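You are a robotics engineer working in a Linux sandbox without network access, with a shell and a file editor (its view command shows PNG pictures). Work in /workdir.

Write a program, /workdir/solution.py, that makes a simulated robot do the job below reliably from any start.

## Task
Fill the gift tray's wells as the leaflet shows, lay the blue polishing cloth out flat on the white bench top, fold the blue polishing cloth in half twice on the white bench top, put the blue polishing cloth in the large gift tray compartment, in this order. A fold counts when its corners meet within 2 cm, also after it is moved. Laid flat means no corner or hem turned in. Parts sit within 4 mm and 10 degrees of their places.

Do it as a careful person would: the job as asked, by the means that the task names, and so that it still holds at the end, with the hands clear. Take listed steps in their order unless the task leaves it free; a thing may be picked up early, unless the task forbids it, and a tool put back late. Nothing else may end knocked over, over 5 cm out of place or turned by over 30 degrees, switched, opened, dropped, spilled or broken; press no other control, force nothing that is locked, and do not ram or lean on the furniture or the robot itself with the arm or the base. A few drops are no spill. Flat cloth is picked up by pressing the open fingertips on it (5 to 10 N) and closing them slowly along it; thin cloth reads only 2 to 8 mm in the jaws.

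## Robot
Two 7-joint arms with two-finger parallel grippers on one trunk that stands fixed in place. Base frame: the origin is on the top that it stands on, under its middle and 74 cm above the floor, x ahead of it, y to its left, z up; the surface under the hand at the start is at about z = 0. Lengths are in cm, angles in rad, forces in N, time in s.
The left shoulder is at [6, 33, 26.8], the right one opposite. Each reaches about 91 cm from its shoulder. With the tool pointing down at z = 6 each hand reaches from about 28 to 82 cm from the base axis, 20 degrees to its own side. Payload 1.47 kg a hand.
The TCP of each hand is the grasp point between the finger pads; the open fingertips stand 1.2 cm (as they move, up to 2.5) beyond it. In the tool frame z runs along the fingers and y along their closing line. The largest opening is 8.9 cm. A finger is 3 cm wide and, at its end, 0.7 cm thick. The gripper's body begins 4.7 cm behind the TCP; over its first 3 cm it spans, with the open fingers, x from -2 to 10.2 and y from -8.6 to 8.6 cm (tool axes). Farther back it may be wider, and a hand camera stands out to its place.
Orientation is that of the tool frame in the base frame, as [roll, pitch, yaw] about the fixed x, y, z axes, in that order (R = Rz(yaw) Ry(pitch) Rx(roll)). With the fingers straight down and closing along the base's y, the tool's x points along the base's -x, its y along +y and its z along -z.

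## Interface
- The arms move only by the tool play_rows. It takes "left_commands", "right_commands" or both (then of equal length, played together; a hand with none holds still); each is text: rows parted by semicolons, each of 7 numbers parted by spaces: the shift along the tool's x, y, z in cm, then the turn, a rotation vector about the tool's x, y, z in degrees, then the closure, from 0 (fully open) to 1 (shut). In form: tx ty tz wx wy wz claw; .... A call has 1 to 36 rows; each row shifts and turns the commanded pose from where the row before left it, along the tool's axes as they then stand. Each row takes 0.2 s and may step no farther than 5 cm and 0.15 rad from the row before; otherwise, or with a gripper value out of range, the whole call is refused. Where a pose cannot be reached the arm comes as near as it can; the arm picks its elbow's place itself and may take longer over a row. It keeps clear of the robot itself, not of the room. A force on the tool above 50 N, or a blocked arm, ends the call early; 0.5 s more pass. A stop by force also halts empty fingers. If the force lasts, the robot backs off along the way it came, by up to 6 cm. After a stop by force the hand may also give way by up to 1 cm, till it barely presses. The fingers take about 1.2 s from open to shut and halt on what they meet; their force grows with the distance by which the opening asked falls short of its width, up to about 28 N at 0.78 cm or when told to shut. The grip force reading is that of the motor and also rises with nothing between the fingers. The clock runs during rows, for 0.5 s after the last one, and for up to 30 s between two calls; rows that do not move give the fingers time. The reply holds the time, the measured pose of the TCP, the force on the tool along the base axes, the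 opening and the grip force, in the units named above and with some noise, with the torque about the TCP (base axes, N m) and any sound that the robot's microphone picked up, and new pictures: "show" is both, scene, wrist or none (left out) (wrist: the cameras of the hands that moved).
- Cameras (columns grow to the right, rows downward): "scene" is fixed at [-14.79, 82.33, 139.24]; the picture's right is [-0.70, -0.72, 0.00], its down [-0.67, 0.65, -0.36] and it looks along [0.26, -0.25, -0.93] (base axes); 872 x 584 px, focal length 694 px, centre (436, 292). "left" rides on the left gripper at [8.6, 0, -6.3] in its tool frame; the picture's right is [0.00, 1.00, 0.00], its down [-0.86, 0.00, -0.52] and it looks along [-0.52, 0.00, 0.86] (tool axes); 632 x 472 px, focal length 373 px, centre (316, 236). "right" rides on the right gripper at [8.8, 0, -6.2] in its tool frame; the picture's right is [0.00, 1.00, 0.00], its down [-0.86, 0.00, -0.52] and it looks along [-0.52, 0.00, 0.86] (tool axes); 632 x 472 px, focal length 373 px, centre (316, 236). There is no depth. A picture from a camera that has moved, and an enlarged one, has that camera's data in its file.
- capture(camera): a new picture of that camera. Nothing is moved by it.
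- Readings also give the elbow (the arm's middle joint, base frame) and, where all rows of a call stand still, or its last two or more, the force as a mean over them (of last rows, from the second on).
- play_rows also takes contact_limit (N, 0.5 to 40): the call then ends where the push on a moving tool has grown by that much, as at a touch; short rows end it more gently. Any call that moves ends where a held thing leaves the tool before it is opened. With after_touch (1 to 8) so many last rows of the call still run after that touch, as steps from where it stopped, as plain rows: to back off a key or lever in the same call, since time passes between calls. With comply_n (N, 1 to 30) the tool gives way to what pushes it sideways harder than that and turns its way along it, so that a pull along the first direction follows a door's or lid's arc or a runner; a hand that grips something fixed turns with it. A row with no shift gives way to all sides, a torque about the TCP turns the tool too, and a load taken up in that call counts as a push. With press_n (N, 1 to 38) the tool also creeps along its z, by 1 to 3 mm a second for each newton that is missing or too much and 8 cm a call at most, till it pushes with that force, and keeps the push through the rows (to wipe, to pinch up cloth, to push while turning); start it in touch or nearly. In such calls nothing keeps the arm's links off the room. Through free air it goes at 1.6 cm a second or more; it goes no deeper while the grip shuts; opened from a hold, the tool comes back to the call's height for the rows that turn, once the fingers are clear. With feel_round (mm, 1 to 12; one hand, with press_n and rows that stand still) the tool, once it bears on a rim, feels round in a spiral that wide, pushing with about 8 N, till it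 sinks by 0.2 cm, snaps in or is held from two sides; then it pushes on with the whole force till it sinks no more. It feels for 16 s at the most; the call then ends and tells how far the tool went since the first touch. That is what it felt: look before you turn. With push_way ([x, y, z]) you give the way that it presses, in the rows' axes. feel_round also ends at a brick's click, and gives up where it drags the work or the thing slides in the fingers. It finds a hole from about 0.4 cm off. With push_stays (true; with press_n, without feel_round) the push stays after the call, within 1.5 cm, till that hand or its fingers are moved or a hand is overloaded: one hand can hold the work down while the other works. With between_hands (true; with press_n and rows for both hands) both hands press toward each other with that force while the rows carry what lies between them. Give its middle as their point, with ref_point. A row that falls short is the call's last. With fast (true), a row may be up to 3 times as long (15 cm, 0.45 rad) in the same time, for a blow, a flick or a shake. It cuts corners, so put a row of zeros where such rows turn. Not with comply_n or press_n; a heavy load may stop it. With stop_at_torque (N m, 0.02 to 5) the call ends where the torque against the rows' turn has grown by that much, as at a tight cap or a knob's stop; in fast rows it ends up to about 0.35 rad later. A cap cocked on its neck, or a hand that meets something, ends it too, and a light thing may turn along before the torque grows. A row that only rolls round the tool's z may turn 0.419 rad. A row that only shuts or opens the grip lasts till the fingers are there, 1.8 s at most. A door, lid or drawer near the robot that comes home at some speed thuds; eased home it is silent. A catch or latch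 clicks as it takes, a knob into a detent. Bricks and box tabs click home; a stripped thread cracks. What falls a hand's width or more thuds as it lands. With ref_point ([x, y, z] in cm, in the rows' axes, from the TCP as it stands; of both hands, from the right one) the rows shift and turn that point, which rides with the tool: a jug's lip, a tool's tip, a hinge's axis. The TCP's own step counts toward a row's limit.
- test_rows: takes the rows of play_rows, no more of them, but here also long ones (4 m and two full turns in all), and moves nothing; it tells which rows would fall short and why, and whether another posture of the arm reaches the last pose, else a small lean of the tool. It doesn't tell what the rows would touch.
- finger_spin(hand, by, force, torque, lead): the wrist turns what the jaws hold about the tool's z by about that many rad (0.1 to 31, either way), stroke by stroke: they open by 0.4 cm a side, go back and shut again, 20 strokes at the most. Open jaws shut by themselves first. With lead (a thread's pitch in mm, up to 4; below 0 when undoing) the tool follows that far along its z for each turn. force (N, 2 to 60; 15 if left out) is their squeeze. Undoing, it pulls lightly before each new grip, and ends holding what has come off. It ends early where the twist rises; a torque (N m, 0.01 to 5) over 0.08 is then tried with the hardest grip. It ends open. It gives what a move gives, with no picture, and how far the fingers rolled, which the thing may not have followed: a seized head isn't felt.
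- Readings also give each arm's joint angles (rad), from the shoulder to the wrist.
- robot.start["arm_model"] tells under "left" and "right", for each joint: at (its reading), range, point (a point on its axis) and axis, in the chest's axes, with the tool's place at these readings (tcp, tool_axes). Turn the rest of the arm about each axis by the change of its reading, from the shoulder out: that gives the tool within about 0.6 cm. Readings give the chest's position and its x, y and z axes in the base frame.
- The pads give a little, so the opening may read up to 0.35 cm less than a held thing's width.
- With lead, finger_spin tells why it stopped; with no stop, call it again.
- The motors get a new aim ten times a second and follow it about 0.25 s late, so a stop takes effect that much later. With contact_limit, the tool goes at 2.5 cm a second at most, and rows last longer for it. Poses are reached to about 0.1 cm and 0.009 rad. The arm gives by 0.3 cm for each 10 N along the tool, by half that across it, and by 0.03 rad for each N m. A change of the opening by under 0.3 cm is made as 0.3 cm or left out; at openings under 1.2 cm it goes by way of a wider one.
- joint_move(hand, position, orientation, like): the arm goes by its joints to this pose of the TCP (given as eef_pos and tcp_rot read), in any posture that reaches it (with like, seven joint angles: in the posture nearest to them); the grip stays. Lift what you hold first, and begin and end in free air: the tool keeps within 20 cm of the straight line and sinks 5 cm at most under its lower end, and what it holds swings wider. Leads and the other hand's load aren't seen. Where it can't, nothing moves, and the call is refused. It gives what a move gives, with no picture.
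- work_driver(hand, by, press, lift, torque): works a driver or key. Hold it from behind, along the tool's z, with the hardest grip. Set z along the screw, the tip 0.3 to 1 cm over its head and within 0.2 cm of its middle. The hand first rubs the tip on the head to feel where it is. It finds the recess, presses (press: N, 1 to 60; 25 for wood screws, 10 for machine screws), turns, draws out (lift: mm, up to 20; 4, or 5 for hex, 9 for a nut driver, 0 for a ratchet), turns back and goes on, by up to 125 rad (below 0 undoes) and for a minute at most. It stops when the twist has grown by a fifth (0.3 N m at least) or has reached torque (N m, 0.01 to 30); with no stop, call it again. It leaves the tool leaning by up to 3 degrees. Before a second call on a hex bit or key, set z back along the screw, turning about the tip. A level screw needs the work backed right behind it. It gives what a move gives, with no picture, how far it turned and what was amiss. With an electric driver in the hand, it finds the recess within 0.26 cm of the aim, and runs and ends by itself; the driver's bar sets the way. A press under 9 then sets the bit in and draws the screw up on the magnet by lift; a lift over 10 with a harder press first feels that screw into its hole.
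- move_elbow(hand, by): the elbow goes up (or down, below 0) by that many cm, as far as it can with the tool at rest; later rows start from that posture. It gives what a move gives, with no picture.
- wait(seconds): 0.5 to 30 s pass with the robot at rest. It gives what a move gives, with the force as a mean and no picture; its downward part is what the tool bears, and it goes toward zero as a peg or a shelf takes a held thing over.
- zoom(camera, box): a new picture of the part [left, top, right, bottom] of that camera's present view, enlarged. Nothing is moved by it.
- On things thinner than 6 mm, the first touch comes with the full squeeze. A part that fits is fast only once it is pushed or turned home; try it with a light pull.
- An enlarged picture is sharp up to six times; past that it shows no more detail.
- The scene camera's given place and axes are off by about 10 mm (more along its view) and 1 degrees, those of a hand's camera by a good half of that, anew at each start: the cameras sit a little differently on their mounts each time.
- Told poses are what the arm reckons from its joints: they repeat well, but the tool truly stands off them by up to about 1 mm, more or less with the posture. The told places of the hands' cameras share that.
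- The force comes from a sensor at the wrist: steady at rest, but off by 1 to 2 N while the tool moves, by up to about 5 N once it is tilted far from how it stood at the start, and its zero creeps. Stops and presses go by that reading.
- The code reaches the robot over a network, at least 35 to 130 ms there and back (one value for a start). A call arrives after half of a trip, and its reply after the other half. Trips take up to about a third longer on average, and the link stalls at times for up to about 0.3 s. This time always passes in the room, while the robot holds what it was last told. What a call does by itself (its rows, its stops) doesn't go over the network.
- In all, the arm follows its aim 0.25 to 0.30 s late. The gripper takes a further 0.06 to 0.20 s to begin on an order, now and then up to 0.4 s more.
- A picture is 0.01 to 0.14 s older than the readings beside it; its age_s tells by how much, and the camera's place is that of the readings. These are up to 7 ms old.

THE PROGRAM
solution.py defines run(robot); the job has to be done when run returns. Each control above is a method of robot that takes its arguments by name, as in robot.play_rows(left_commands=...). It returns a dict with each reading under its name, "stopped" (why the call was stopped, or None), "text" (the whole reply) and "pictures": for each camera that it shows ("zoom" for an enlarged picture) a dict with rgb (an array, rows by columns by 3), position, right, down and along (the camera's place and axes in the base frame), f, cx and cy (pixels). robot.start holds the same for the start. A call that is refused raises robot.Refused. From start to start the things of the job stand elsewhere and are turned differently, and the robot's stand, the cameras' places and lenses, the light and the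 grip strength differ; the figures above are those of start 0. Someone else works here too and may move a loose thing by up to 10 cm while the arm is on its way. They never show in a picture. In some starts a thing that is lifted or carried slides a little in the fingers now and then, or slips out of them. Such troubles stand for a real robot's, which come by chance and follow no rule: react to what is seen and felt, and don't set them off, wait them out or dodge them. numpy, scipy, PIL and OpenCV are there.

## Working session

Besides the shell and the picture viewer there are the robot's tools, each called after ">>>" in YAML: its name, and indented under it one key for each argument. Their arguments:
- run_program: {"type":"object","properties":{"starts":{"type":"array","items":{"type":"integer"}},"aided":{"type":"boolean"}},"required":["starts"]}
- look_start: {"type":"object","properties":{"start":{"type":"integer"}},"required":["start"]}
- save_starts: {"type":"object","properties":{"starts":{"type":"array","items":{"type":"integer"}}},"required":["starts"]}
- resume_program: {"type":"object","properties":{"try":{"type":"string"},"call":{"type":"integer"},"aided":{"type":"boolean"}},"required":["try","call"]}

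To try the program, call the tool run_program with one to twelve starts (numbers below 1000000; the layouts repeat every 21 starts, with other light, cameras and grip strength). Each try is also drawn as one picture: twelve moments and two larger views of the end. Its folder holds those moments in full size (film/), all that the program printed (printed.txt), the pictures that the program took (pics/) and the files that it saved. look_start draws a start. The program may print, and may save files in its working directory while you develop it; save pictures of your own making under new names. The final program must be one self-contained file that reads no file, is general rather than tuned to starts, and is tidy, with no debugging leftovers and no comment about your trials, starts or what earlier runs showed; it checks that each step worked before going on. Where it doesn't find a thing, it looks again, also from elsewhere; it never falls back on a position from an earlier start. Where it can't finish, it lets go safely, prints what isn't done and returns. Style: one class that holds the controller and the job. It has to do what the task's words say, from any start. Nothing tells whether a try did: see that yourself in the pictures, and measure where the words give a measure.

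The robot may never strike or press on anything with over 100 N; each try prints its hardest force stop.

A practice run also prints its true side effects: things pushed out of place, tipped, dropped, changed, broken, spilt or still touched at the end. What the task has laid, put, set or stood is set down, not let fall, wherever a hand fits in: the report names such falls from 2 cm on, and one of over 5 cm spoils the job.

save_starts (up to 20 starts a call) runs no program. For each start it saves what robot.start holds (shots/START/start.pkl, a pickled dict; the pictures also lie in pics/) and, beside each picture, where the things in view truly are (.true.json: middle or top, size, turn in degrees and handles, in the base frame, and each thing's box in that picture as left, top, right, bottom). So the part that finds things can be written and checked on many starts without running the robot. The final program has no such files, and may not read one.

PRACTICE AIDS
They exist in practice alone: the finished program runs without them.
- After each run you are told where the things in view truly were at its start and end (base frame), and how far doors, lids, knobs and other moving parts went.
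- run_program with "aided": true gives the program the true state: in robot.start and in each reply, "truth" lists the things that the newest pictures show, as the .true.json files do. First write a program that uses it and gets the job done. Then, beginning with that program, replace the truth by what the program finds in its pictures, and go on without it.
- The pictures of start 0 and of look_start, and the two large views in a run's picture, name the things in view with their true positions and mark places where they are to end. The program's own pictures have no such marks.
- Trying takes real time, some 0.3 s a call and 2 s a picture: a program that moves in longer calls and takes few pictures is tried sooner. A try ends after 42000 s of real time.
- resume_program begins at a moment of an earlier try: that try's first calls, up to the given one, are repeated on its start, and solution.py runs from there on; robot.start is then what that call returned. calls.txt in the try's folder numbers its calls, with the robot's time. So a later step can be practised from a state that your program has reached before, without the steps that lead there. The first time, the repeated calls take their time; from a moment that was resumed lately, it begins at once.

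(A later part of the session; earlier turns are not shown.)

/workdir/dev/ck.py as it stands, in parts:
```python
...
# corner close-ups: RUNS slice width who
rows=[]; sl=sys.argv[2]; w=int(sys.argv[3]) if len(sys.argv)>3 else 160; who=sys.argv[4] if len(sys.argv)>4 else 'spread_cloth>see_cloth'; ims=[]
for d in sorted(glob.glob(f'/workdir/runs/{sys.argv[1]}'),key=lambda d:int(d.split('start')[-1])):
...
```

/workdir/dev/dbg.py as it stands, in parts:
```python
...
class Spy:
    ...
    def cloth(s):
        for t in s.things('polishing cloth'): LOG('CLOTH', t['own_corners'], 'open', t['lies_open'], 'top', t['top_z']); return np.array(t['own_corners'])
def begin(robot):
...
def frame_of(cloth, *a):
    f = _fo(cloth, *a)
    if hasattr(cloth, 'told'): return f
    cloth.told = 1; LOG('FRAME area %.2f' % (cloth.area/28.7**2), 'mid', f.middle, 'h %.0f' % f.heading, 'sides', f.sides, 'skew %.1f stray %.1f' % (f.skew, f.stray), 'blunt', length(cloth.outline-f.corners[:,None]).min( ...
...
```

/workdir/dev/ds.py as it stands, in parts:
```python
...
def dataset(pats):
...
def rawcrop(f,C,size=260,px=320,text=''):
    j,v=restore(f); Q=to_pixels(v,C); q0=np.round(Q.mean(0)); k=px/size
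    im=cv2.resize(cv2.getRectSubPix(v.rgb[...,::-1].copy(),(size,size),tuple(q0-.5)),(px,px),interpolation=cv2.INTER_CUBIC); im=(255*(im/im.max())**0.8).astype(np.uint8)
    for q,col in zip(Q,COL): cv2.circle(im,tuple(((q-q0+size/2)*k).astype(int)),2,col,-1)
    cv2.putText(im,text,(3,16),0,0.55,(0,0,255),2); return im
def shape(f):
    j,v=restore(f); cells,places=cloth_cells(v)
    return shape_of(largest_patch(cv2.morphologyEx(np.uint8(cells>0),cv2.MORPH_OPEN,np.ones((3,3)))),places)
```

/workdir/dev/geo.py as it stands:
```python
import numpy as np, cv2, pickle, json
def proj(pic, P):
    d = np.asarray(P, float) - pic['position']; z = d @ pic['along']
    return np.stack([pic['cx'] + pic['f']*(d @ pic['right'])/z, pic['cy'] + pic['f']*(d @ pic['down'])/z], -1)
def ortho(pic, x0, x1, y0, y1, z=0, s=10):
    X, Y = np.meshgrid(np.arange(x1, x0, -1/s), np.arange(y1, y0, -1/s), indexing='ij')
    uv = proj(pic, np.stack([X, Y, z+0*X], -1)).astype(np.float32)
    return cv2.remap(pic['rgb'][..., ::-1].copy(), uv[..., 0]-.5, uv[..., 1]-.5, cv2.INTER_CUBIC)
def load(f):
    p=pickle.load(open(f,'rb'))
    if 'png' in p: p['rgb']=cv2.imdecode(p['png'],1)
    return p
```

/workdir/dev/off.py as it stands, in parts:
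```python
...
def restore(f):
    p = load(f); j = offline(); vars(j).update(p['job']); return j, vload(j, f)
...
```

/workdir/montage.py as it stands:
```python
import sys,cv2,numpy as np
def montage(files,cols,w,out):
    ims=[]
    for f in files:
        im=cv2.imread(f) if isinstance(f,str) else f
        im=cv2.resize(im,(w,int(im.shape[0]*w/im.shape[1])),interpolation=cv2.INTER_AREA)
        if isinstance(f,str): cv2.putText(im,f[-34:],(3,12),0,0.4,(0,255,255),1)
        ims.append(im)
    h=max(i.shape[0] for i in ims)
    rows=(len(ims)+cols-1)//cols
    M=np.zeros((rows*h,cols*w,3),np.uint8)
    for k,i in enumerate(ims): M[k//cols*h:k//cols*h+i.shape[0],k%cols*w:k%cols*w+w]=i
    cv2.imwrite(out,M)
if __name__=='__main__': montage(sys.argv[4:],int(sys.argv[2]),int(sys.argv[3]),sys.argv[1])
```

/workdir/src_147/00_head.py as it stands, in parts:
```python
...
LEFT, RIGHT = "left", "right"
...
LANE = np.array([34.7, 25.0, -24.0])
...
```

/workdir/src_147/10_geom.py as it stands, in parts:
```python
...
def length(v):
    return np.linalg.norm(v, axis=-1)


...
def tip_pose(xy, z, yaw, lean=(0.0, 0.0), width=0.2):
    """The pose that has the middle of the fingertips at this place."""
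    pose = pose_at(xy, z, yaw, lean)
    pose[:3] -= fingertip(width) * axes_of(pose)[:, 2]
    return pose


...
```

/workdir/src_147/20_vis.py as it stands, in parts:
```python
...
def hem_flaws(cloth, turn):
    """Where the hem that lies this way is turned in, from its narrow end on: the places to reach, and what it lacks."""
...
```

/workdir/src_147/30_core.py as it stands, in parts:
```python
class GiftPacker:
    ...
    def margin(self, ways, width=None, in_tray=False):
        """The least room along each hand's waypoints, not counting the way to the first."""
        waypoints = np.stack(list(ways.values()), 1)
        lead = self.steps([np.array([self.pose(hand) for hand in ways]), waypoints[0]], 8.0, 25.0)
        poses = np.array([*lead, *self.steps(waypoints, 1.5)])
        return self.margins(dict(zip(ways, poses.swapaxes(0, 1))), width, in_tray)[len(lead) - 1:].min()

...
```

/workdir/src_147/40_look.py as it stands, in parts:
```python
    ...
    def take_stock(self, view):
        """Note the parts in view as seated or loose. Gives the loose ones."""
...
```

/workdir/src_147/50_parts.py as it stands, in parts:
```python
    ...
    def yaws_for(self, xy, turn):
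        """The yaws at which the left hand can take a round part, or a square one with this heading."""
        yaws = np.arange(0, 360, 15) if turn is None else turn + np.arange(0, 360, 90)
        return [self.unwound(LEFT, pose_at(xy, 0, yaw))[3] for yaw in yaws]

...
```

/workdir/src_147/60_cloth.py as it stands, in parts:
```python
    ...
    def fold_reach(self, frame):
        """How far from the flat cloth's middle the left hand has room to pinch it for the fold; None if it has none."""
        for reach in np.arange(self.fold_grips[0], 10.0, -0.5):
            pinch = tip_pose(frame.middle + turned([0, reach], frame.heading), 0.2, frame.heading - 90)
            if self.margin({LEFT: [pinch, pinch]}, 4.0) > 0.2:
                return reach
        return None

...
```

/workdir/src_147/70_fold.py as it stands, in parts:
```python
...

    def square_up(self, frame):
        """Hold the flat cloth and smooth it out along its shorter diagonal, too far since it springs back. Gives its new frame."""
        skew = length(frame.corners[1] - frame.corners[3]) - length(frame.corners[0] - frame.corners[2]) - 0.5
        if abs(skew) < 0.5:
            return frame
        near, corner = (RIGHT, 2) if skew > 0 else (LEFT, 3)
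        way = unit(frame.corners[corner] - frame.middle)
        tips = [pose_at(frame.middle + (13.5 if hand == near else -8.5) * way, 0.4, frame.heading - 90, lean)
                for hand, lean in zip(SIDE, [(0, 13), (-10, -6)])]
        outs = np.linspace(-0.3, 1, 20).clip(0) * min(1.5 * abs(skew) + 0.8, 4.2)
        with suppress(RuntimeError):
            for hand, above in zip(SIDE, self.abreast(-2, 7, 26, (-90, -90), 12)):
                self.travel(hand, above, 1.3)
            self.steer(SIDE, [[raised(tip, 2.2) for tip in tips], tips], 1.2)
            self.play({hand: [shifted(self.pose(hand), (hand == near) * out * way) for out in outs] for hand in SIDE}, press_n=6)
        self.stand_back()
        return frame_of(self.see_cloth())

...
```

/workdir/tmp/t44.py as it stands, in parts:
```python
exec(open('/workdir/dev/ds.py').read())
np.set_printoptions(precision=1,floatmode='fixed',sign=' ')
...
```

```bash
cd /workdir && cat > tmp/t45.py <<'EOF'
exec(open('/workdir/dev/ds.py').read())
np.set_printoptions(precision=1,floatmode='fixed',sign=' ')
def K(c): return length(c[1,:2]-c[3,:2])-length(c[0,:2]-c[2,:2])
rows=[]
for r in dataset(['136_*','146_*','147_*']):
    if not hasattr(r,'edge1'): continue
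    L=open(r.flat_f[:-r.flat_f[::-1].index('/')]+'log.txt').read().split('\n'); n=int(r.flat_f.split('/c')[-1][:-4])
    caps=[(int(l.split()[0][1:]),l) for l in L if ' cap ' in l and int(l.split()[0][1:])<=n]
    m=[c for c,l in caps if 'square_up' not in l][-1]; f0=r.flat_f.rsplit('/',1)[0]+'/c%03d.pkl'%m
    C0=np.array([t for t in load(f0)['truth'] if 'polishing' in t['name']][0]['own_corners'])[r.order]
    a,b=frame_of(shape(f0)),frame_of(shape(r.flat_f))
    e=r.edge1
    rows.append((r.par,K(b.corners),f'{r.name:8}{r.par} k {K(a.corners):4.1f}->{K(b.corners):4.1f} true {K(C0):4.1f}->{K(r.flat):4.1f} {"SQ" if m!=n else "  "} h{b.heading:4.0f} sides{b.sides} R{(e[0]-e[1])[:2]} L{(e[3]-e[2])[:2]}'))
for x in sorted(rows): print(x[2])
EOF
python3 tmp/t45.py
```

```text
147_129 hshs k  0.3-> 0.3 true  0.4-> 0.4    h -23 sides[ 29.0  29.4  29.3  28.8] R[ 0.4 -0.1] L[-0.4  0.2]
146_123 hshs k  0.5-> 0.5 true -0.3->-0.3    h -23 sides[ 29.1  28.6  28.7  28.9] R[ 0.3 -0.4] L[ 0.3 -0.5]
147_124 hshs k  0.8-> 0.8 true  0.3-> 0.3    h -24 sides[ 28.9  27.1  28.7  29.6] R[-0.8  3.0] L[-0.7 -1.4]
146_117 hshs k -0.4-> 1.1 true -0.7-> 0.6 SQ h -26 sides[ 29.2  28.8  28.7  28.7] R[ 0.6 -1.1] L[ 0.3 -0.1]
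136_109 hshs k -0.3-> 1.5 true -0.6-> 0.8 SQ h -22 sides[ 28.7  28.9  29.3  28.6] R[ 0.7 -0.8] L[-0.1  0.8]
146_119 hshs k -1.0-> 1.6 true -1.3-> 0.5 SQ h -27 sides[ 28.9  28.3  28.5  28.3] R[ 0.8 -0.6] L[ 0.4  0.2]
146_120 hshs k -0.6-> 1.8 true -2.9->-0.8 SQ h -23 sides[ 28.7  28.0  28.7  28.1] R[ 0.6  2.2] L[ 0.0 -0.4]
136_102 hshs k -1.4-> 1.9 true -1.3-> 1.2 SQ h -25 sides[ 28.5  27.7  28.2  27.7] R[ 0.7 -0.9] L[ 0.2 -0.9]
136_104 hshs k -1.1-> 2.0 true -1.0-> 1.5 SQ h -26 sides[ 29.0  28.6  28.1  27.4] R[ 1.8 -1.7] L[ 4.3 -0.3]
147_133 hshs k -0.9-> 2.1 true -1.8-> 0.4 SQ h -25 sides[ 28.9  28.0  28.7  28.7] R[ 1.0 -1.1] L[ 0.6 -0.6]
146_114 hshs k -1.1-> 2.4 true -0.6-> 1.6 SQ h -28 sides[ 28.2  27.8  28.7  28.6] R[ 0.5 -0.8] L[ 0.2 -0.4]
147_131 hshs k -1.2-> 2.4 true -1.3-> 1.5 SQ h -25 sides[ 29.1  28.5  28.2  27.5] R[-0.1 -0.4] L[-0.4 -0.9]
147_128 hshs k -1.0-> 2.8 true -1.0-> 1.7 SQ h -25 sides[ 29.0  28.4  28.7  27.8] R[ 0.3 -0.5] L[ 0.2 -0.2]
147_125 hshs k -1.3-> 3.1 true -1.1-> 1.8 SQ h -26 sides[ 29.1  27.9  27.9  27.7] R[-1.6  2.6] L[-1.0 -1.0]
147_133 hshs k -1.1-> 3.6 true  0.0-> 3.0 SQ h -17 sides[ 28.7  28.4  28.2  26.9] R[ 0.7 -2.8] L[-0.3 -0.1]
136_107 shsh k  2.3->-1.9 true  1.6->-1.1 SQ h -17 sides[ 28.5  29.0  28.7  27.8] R[ 0.0  0.1] L[-0.3 -0.4]
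146_121 shsh k  2.1->-1.6 true  0.6->-1.8 SQ h -21 sides[ 28.8  28.7  28.6  28.4] R[ 0.7 -0.2] L[ 0.6 -0.3]
136_103 shsh k  2.4->-0.8 true  1.8->-0.5 SQ h -18 sides[ 28.8  28.3  28.5  28.5] R[ 0.1 -0.6] L[-0.4 -0.6]
146_114 shsh k  1.4->-0.6 true  1.7-> 0.4 SQ h -25 sides[ 28.8  28.3  29.1  28.9] R[-0.2 -1.3] L[-0.2 -1.0]
146_113 shsh k  1.2->-0.6 true  0.4->-0.5 SQ h -28 sides[ 28.8  28.6  29.4  29.1] R[ 0.1  0.1] L[ 0.0 -0.3]
146_112 shsh k  1.5->-0.3 true  0.7->-0.4 SQ h -24 sides[ 29.2  29.3  29.4  28.9] R[ 0.1  0.0] L[-0.1 -0.3]
136_106 shsh k  1.5->-0.2 true  1.1->-0.2 SQ h -23 sides[ 28.8  28.6  29.3  28.8] R[ 0.7  0.0] L[-0.2  0.6]
146_116 shsh k  1.1->-0.2 true  1.3-> 0.3 SQ h -17 sides[ 28.8  29.3  29.6  28.8] R[-0.5  0.1] L[-0.8  0.1]
147_135 shsh k  0.0-> 0.0 true -1.6->-1.6    h -21 sides[ 27.8  27.8  29.7  29.6] R[ 0.5 -0.9] L[-0.4  0.1]
146_115 shsh k  1.0-> 0.2 true  0.9-> 0.4 SQ h -21 sides[ 29.0  28.9  29.6  29.4] R[ 0.0  0.2] L[-0.7  0.1]
147_130 shsh k  1.8-> 0.2 true  2.4-> 1.3 SQ h -25 sides[ 29.3  29.1  28.9  28.8] R[-1.5 -1.2] L[-0.5 -0.8]
147_126 shsh k  0.5-> 0.5 true  0.4-> 0.4    h -22 sides[ 28.9  28.2  29.3  29.5] R[-0.4  0.4] L[-0.1 -0.5]
147_127 shsh k  1.3-> 0.5 true  1.6-> 0.8 SQ h -18 sides[ 28.9  28.8  29.3  29.1] R[ 0.1 -0.2] L[-1.0  0.1]
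136_108 shsh k -0.1-> 0.6 true  0.1-> 0.9 SQ h -28 sides[ 29.1  29.0  29.0  28.2] R[ 0.1 -0.1] L[-0.8 -0.5]
146_118 shsh k  0.7-> 0.7 true  2.7-> 2.7    h -24 sides[ 29.1  28.7  29.5  29.3] R[-1.9 -1.9] L[-1.2 -3.1]
136_99  shsh k  0.7-> 0.7 true  1.3-> 1.3    h -30 sides[ 29.0  28.6  29.0  29.1] R[-0.5 -0.6] L[-0.4 -0.3]
146_122 shsh k  0.7-> 0.7 true  0.6-> 0.6    h -24 sides[ 28.6  28.4  28.8  29.0] R[-0.6 -0.2] L[-0.1 -0.9]
146_121 shsh k  1.0-> 0.8 true  0.7-> 0.8 SQ h -25 sides[ 28.8  29.4  29.6  28.6] R[-0.2 -1.4] L[-1.0 -0.3]
136_105 shsh k  0.8-> 0.8 true  0.0-> 0.0    h -31 sides[ 28.7  29.1  29.3  28.7] R[ 0.3  0.5] L[-0.2 -0.3]
146_114 shsh k  0.8-> 0.8 true  1.8-> 1.8    h -30 sides[ 29.4  28.3  27.3  28.4] R[-1.0 -0.9] L[-0.4  0.0]
147_132 shsh k  1.3-> 0.8 true  2.2-> 1.1 SQ h -28 sides[ 28.4  28.8  29.2  28.5] R[-0.1 -1.2] L[-0.5 -0.6]
147_124 shsh k  0.9-> 0.9 true  2.8-> 2.8    h -27 sides[ 28.7  28.8  28.9  28.7] R[-1.0 -0.7] L[-2.0 -0.1]
136_111 shsh k  0.9-> 0.9 true  1.2-> 1.2    h -29 sides[ 28.7  28.5  29.0  29.4] R[-0.4 -0.2] L[-0.6  0.0]
146_119 shsh k  1.0-> 1.0 true  0.4-> 0.4    h -25 sides[ 29.1  28.9  28.6  29.1] R[-0.5 -0.2] L[-0.5 -0.7]
146_117 shsh k  1.2-> 1.1 true  1.2-> 0.8 SQ h -28 sides[ 28.9  29.0  29.3  28.8] R[-0.5 -0.1] L[-0.3 -0.3]
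136_100 shsh k  2.0-> 1.9 true  2.2-> 2.2 SQ h -29 sides[ 29.0  27.6  28.5  29.1] R[-0.6 -0.9] L[-1.4 -0.3]
```

```bash
cd /workdir && cat > tmp/t46.py <<'EOF'
exec(open('/workdir/dev/ds.py').read())
np.set_printoptions(precision=1,floatmode='fixed',sign=' ')
def K(c): return length(c[1,:2]-c[3,:2])-length(c[0,:2]-c[2,:2])
for f in sorted(glob.glob('runs/14[67]_*/log.txt')):
    L=open(f).read().split('\n')
    caps=[(int(l.split()[0][1:]),l) for l in L if ' cap ' in l]
    for (n,l),(n2,l2) in zip(caps,caps[1:]):
        if 'finish_off>see_cloth' in l and 'spread_cloth>see_cloth' in l2:
            p=f[:-7]+'c%03d.pkl'%n; j,v=restore(p); c=shape(p); fr=frame_of(c)
            C=np.array([t for t in load(p)['truth'] if 'polishing' in t['name']][0]['own_corners']); par='hs'[length(C[:,:2]-fr.corners[2]).argmin()%2]
            lack=max([0,*(x.lack for t in (0,90,180,270) for x in hem_flaws(c,t))])
            print(f[5:-8].replace('start',''),n,par,f'mid{fr.middle-LANE[:2]} h{fr.heading:.0f} reach {j.fold_reach(fr)} k {K(fr.corners):.1f} stray {fr.stray:.1f} blunt {fr.blunt:.1f} lack {lack:.1f} sides{fr.sides}')
EOF
python3 tmp/t46.py
cat > tmp/t47.py <<'EOF'
exec(open('/workdir/dev/ds.py').read())
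ims=[]
for run,pat in [('146_start113','CORNER 45 lack 1.'),('147_start125','CORNER 45 lack 1.'),('147_start133','CORNER 45 lack 1.'),('147_start128','CORNER 45 lack'),('147_start130','CORNER -135 lack'),('147_start124','CORNER -135 lack 1.'),('146_start116','CORNER -135 lack 1.3'),('146_start116','CORNER 135 lack 1.2')]:
    for l in open(f'runs/{run}/log.txt'):
        if ' cap ' in l: prev=globals().get('cap'); cap=f'runs/{run}/c%03d.pkl'%int(l.split()[0][1:])
        if l.startswith(pat):
            C=np.array([t for t in load(cap)['truth'] if 'polishing' in t['name']][0]['own_corners'])[[int(l.split()[6][1])]]
            ims.append(rawcrop(prev,C,330,300,run[-3:]+l[6:27])); break
cv2.imwrite('tmp/a.png',np.vstack([np.hstack(ims[:4]),np.hstack(ims[4:])]))
EOF
python3 tmp/t47.py
```

```text
146_113 323 h mid[-0.2  0.0] h-25 reach 12.8 k -2.6 stray 0.6 blunt 0.6 lack 2.3 sides[ 28.8  28.0  29.1  25.8]
146_114 547 s mid[ 4.0 -2.1] h16 reach 12.8 k -2.9 stray 1.5 blunt 1.5 lack 2.2 sides[ 27.6  26.4  28.8  29.4]
146_114 577 s mid[ 4.0 -2.1] h15 reach 12.8 k -2.7 stray 1.7 blunt 1.7 lack 2.2 sides[ 27.9  26.3  28.6  29.5]
146_114 607 s mid[ 4.0 -2.1] h16 reach 12.8 k -2.9 stray 1.7 blunt 1.7 lack 2.2 sides[ 27.8  26.3  28.6  29.5]
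146_116 313 h mid[ 0.5 -2.5] h-15 reach 12.8 k -1.0 stray 1.5 blunt 1.5 lack 3.5 sides[ 28.6  25.2  29.2  29.5]
146_116 411 s mid[ 4.2  2.6] h-31 reach None k 1.5 stray 1.4 blunt 1.4 lack 2.9 sides[ 28.2  28.3  29.4  24.8]
146_116 1100 h mid[ 0.1  1.2] h-26 reach 12.8 k 1.7 stray 0.9 blunt 0.9 lack 2.0 sides[ 29.5  27.0  29.0  29.7]
146_116 1206 h mid[-0.4  0.9] h-25 reach 12.8 k 1.6 stray 1.3 blunt 1.3 lack 2.2 sides[ 29.3  26.9  28.9  30.0]
146_118 303 s mid[-0.2 -0.0] h-22 reach 11.2 k -0.0 stray 1.2 blunt 0.9 lack 2.2 sides[ 29.5  29.0  27.8  26.9]
146_118 513 s mid[-2.5  6.4] h-27 reach 11.2 k 0.7 stray 1.2 blunt 1.2 lack 0.0 sides[ 29.0  29.4  27.5  27.0]
146_118 600 s mid[ 0.6 -2.7] h-11 reach 11.2 k -4.1 stray 2.9 blunt 2.9 lack 1.1 sides[ 22.8  27.5  30.9  29.0]
146_118 659 h mid[-4.9 -0.8] h-20 reach 11.2 k -0.1 stray 1.7 blunt 1.7 lack 3.1 sides[ 29.5  26.4  26.5  29.5]
146_118 690 h mid[-5.0 -0.7] h-20 reach 11.2 k -0.0 stray 1.5 blunt 1.5 lack 2.9 sides[ 29.5  26.3  26.5  29.4]
146_118 722 h mid[-5.0 -0.8] h-19 reach 11.2 k -0.1 stray 1.6 blunt 1.6 lack 2.9 sides[ 29.5  26.3  26.6  29.4]
146_118 878 h mid[-1.0 -0.6] h-24 reach 11.2 k 0.7 stray 3.2 blunt 3.2 lack 1.8 sides[ 27.5  28.3  29.4  27.8]
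146_118 948 s mid[ 4.0  0.6] h-28 reach 11.2 k 0.4 stray 1.7 blunt 1.7 lack 1.7 sides[ 29.7  27.9  28.2  29.6]
146_118 1478 s mid[-0.5  1.6] h-27 reach 11.2 k -0.3 stray 3.1 blunt 3.1 lack 1.8 sides[ 29.3  28.9  29.1  28.7]
146_119 286 s mid[ 2.7 -4.7] h-13 reach 12.8 k 1.1 stray 1.1 blunt 1.1 lack 5.9 sides[ 28.3  23.3  28.5  24.0]
146_119 604 s mid[ 0.5  0.8] h-31 reach None k 1.8 stray 1.4 blunt 0.7 lack 1.2 sides[ 28.9  27.7  27.8  29.3]
146_120 472 s mid[ 1.1  0.9] h-29 reach 12.8 k 1.0 stray 2.3 blunt 2.3 lack 1.1 sides[ 29.1  28.5  28.9  29.3]
146_120 646 s mid[-0.2 -0.6] h-22 reach 12.8 k -0.5 stray 1.5 blunt 1.5 lack 2.7 sides[ 29.1  27.0  29.2  25.7]
146_120 864 s mid[ 0.2 -0.6] h-23 reach 12.8 k -1.1 stray 1.9 blunt 1.9 lack 2.5 sides[ 28.8  27.7  29.4  26.0]
146_120 948 h mid[ 2.8 -1.5] h-27 reach 12.8 k -0.8 stray 2.4 blunt 2.4 lack 0.0 sides[ 29.0  29.3  29.1  29.2]
146_120 1002 h mid[ 3.2 -5.0] h-28 reach 12.8 k -1.3 stray 2.3 blunt 2.3 lack 0.0 sides[ 28.7  28.1  29.4  29.0]
146_120 1036 h mid[ 3.0 -5.1] h-28 reach 12.8 k -1.4 stray 2.5 blunt 2.5 lack 0.0 sides[ 28.7  28.5  28.9  29.3]
146_120 1173 s mid[ 7.2 -0.5] h-21 reach 12.8 k -1.1 stray 2.5 blunt 2.5 lack 3.0 sides[ 28.8  27.4  29.2  26.6]
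146_120 1250 h mid[ 2.0 -2.1] h-18 reach 12.8 k 0.0 stray 1.6 blunt 1.6 lack 1.5 sides[ 28.7  28.9  29.0  28.5]
146_120 1518 s mid[ 0.6  0.5] h-25 reach 12.8 k -0.5 stray 1.7 blunt 1.7 lack 1.7 sides[ 28.9  27.9  29.4  27.0]
146_121 643 s mid[ 0.2 -0.9] h-28 reach 12.8 k 3.3 stray 1.5 blunt 1.3 lack 2.7 sides[ 28.2  28.2  28.0  27.1]
146_122 547 s mid[ 2.2 -2.6] h-7 reach 12.8 k -1.1 stray 1.1 blunt 1.1 lack 4.0 sides[ 27.9  24.3  28.1  29.5]
146_123 275 s mid[-0.2 -0.6] h-19 reach 12.8 k 0.6 stray 1.2 blunt 1.2 lack 1.8 sides[ 28.0  26.4  28.7  29.4]
147_124 231 s mid[ 2.3  3.2] h-31 reach None k 1.2 stray 0.7 blunt 0.7 lack 0.0 sides[ 28.7  28.6  29.0  29.1]
147_126 246 s mid[ 0.4 -1.9] h-22 reach 12.8 k 1.0 stray 1.6 blunt 1.6 lack 1.6 sides[ 28.9  27.0  29.0  29.4]
147_126 294 h mid[-1.3  1.0] h-27 reach 12.8 k 1.1 stray 0.8 blunt 0.8 lack 1.6 sides[ 29.0  26.9  29.0  29.7]
147_126 341 h mid[-1.3  1.1] h-28 reach 12.8 k 1.7 stray 1.3 blunt 1.3 lack 1.8 sides[ 28.9  26.1  29.3  30.1]
147_129 236 s mid[ 1.7 -4.3] h-10 reach 12.8 k 0.9 stray 2.6 blunt 0.7 lack 5.9 sides[ 28.9  22.1  28.5  29.4]
147_129 282 s mid[ 1.5 -5.9] h-7 reach 12.8 k -0.2 stray 0.7 blunt 0.4 lack 3.1 sides[ 28.5  25.3  28.8  28.0]
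147_129 317 s mid[ 1.5 -5.8] h-7 reach 12.8 k -0.2 stray 0.7 blunt 0.4 lack 3.0 sides[ 28.6  25.2  28.9  28.1]
147_129 764 s mid[-0.3 -0.3] h-21 reach 12.8 k 0.1 stray 0.6 blunt 0.6 lack 2.5 sides[ 29.3  25.9  29.2  26.4]
147_129 830 h mid[ 0.5 -1.7] h-21 reach 12.8 k -0.5 stray 1.2 blunt 0.6 lack 2.7 sides[ 29.0  25.9  29.6  26.0]
147_129 907 s mid[-0.5 -0.7] h-22 reach 12.8 k -0.2 stray 0.6 blunt 0.6 lack 1.8 sides[ 29.1  26.5  29.2  27.2]
147_130 436 s mid[-2.9  6.2] h-29 reach 12.8 k -1.5 stray 3.7 blunt 1.2 lack 4.8 sides[ 25.3  28.9  22.6  26.3]
147_130 499 s mid[-1.9  7.4] h-39 reach 10.3 k 3.1 stray 2.6 blunt 1.2 lack 4.7 sides[ 23.9  29.3  26.0  25.1]
147_130 731 s mid[ 1.8 -0.2] h-26 reach 10.8 k 1.9 stray 1.4 blunt 1.4 lack 2.1 sides[ 29.5  29.1  27.1  26.6]
147_130 798 h mid[ 2.3 -4.8] h-27 reach 10.8 k -1.8 stray 1.1 blunt 1.1 lack 0.0 sides[ 28.4  29.1  29.4  28.6]
147_133 716 s mid[ 0.4 -0.9] h-23 reach 12.8 k 1.9 stray 1.6 blunt 1.6 lack 6.9 sides[ 28.3  22.4  28.4  30.0]
147_135 272 h mid[-0.5  1.0] h-25 reach 12.8 k 1.4 stray 3.2 blunt 3.2 lack 2.2 sides[ 29.2  26.8  28.7  28.5]
147_135 412 h mid[-0.9  1.0] h-27 reach 12.8 k 1.5 stray 3.1 blunt 3.1 lack 1.1 sides[ 28.9  27.0  29.4  29.8]
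147_135 517 h mid[-0.5  1.4] h-27 reach 12.8 k 1.3 stray 2.2 blunt 2.2 lack 0.0 sides[ 29.2  27.2  29.2  30.0]
147_135 612 h mid[-0.8  0.7] h-25 reach 12.8 k 1.0 stray 2.0 blunt 2.0 lack 0.0 sides[ 29.3  27.5  29.0  29.8]
```

View /workdir/tmp/a.png

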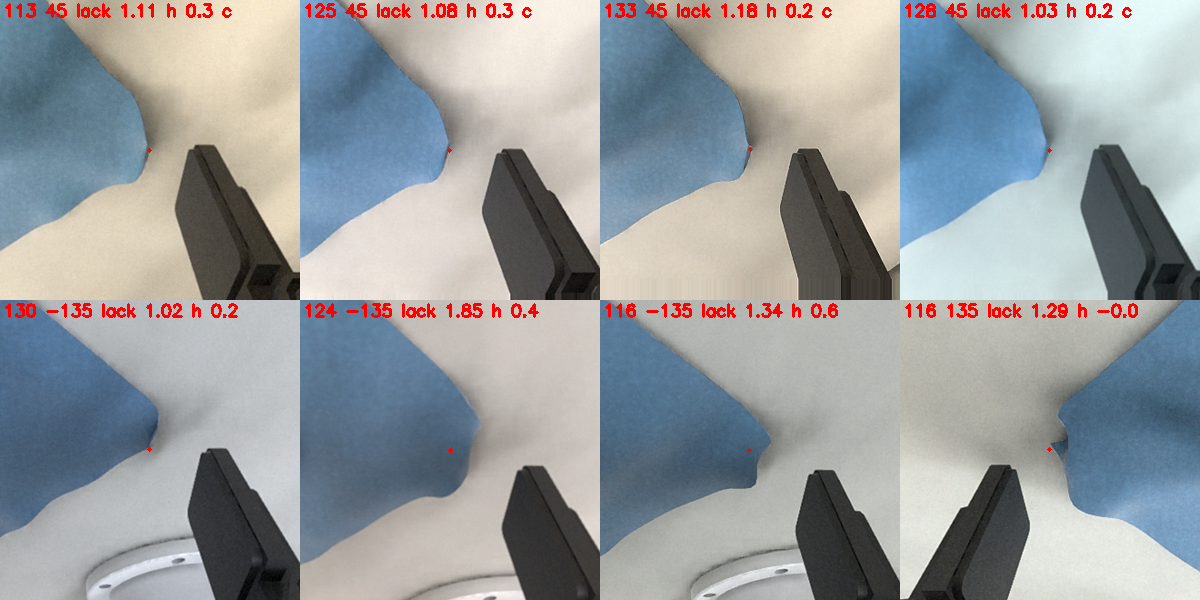

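```bash
cd /workdir && cat > tmp/t48.py <<'EOF'
exec(open('/workdir/dev/off.py').read())
j,v=restore('runs/147_start134/c086.pkl')
cv2.imwrite('tmp/a.png',v.rgb[...,::-1])
print([(p.kind,p.xy) for p in j.take_stock(v)])
p=[p for p in j.loose if p.kind=='pot'][0]
for k in (1,0.5,0.2):
    j.clutter['cloth']=[[*r[:3],r[3]*k] for r in j.clutter['cloth']]
    print([(round(y),round(j.margin({LEFT:[tip_pose(p.xy,z,y,width=4) for z in (5.8,1.2)]},5.5),1)) for y in j.yaws_for(p.xy,None)])
EOF
python3 tmp/t48.py | sed 's/np.float64//g'
```

```text
[('pot', array([26.37, 37.54])), ('thimble', array([38.78, 29.48]))]
[(0, (-2.2)), (-345, (-2.0)), (-330, (-2.0)), (-315, (-1.5)), (-300, (-1.6)), (-285, (-1.6)), (-270, (-1.2)), (-255, (-1.1)), (-240, (-1.4)), (-225, (-0.7)), (-210, (-1.3)), (-195, (-1.0)), (-180, (-1.4)), (-165, (-2.0)), (-150, (-2.0)), (-135, (-1.5)), (-120, (-1.6)), (-105, (-1.6)), (-90, (-1.8)), (-75, (-1.9)), (-60, (-2.1)), (-45, (-2.1)), (-30, (-2.2)), (-15, (-2.2))]
[(0, (-2.2)), (-345, (-0.8)), (-330, (-0.8)), (-315, (-1.2)), (-300, (-0.9)), (-285, (-0.9)), (-270, (-1.1)), (-255, (-0.4)), (-240, (-0.3)), (-225, (-0.4)), (-210, (-0.4)), (-195, (-0.5)), (-180, (-1.1)), (-165, (-1.0)), (-150, (-1.2)), (-135, (-1.3)), (-120, (-1.5)), (-105, (-1.6)), (-90, (-1.8)), (-75, (-1.9)), (-60, (-2.1)), (-45, (-2.1)), (-30, (-2.2)), (-15, (-2.2))]
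[(0, (-2.2)), (-345, (0.0)), (-330, (-0.0)), (-315, (-0.0)), (-300, (-0.1)), (-285, (-0.1)), (-270, (-0.1)), (-255, (-0.1)), (-240, (-0.1)), (-225, (-0.1)), (-210, (-0.2)), (-195, (-0.5)), (-180, (-0.7)), (-165, (-1.0)), (-150, (-1.2)), (-135, (-1.3)), (-120, (-1.5)), (-105, (-1.6)), (-90, (-1.8)), (-75, (-1.9)), (-60, (-2.1)), (-45, (-2.1)), (-30, (-2.2)), (-15, (-2.2))]
```

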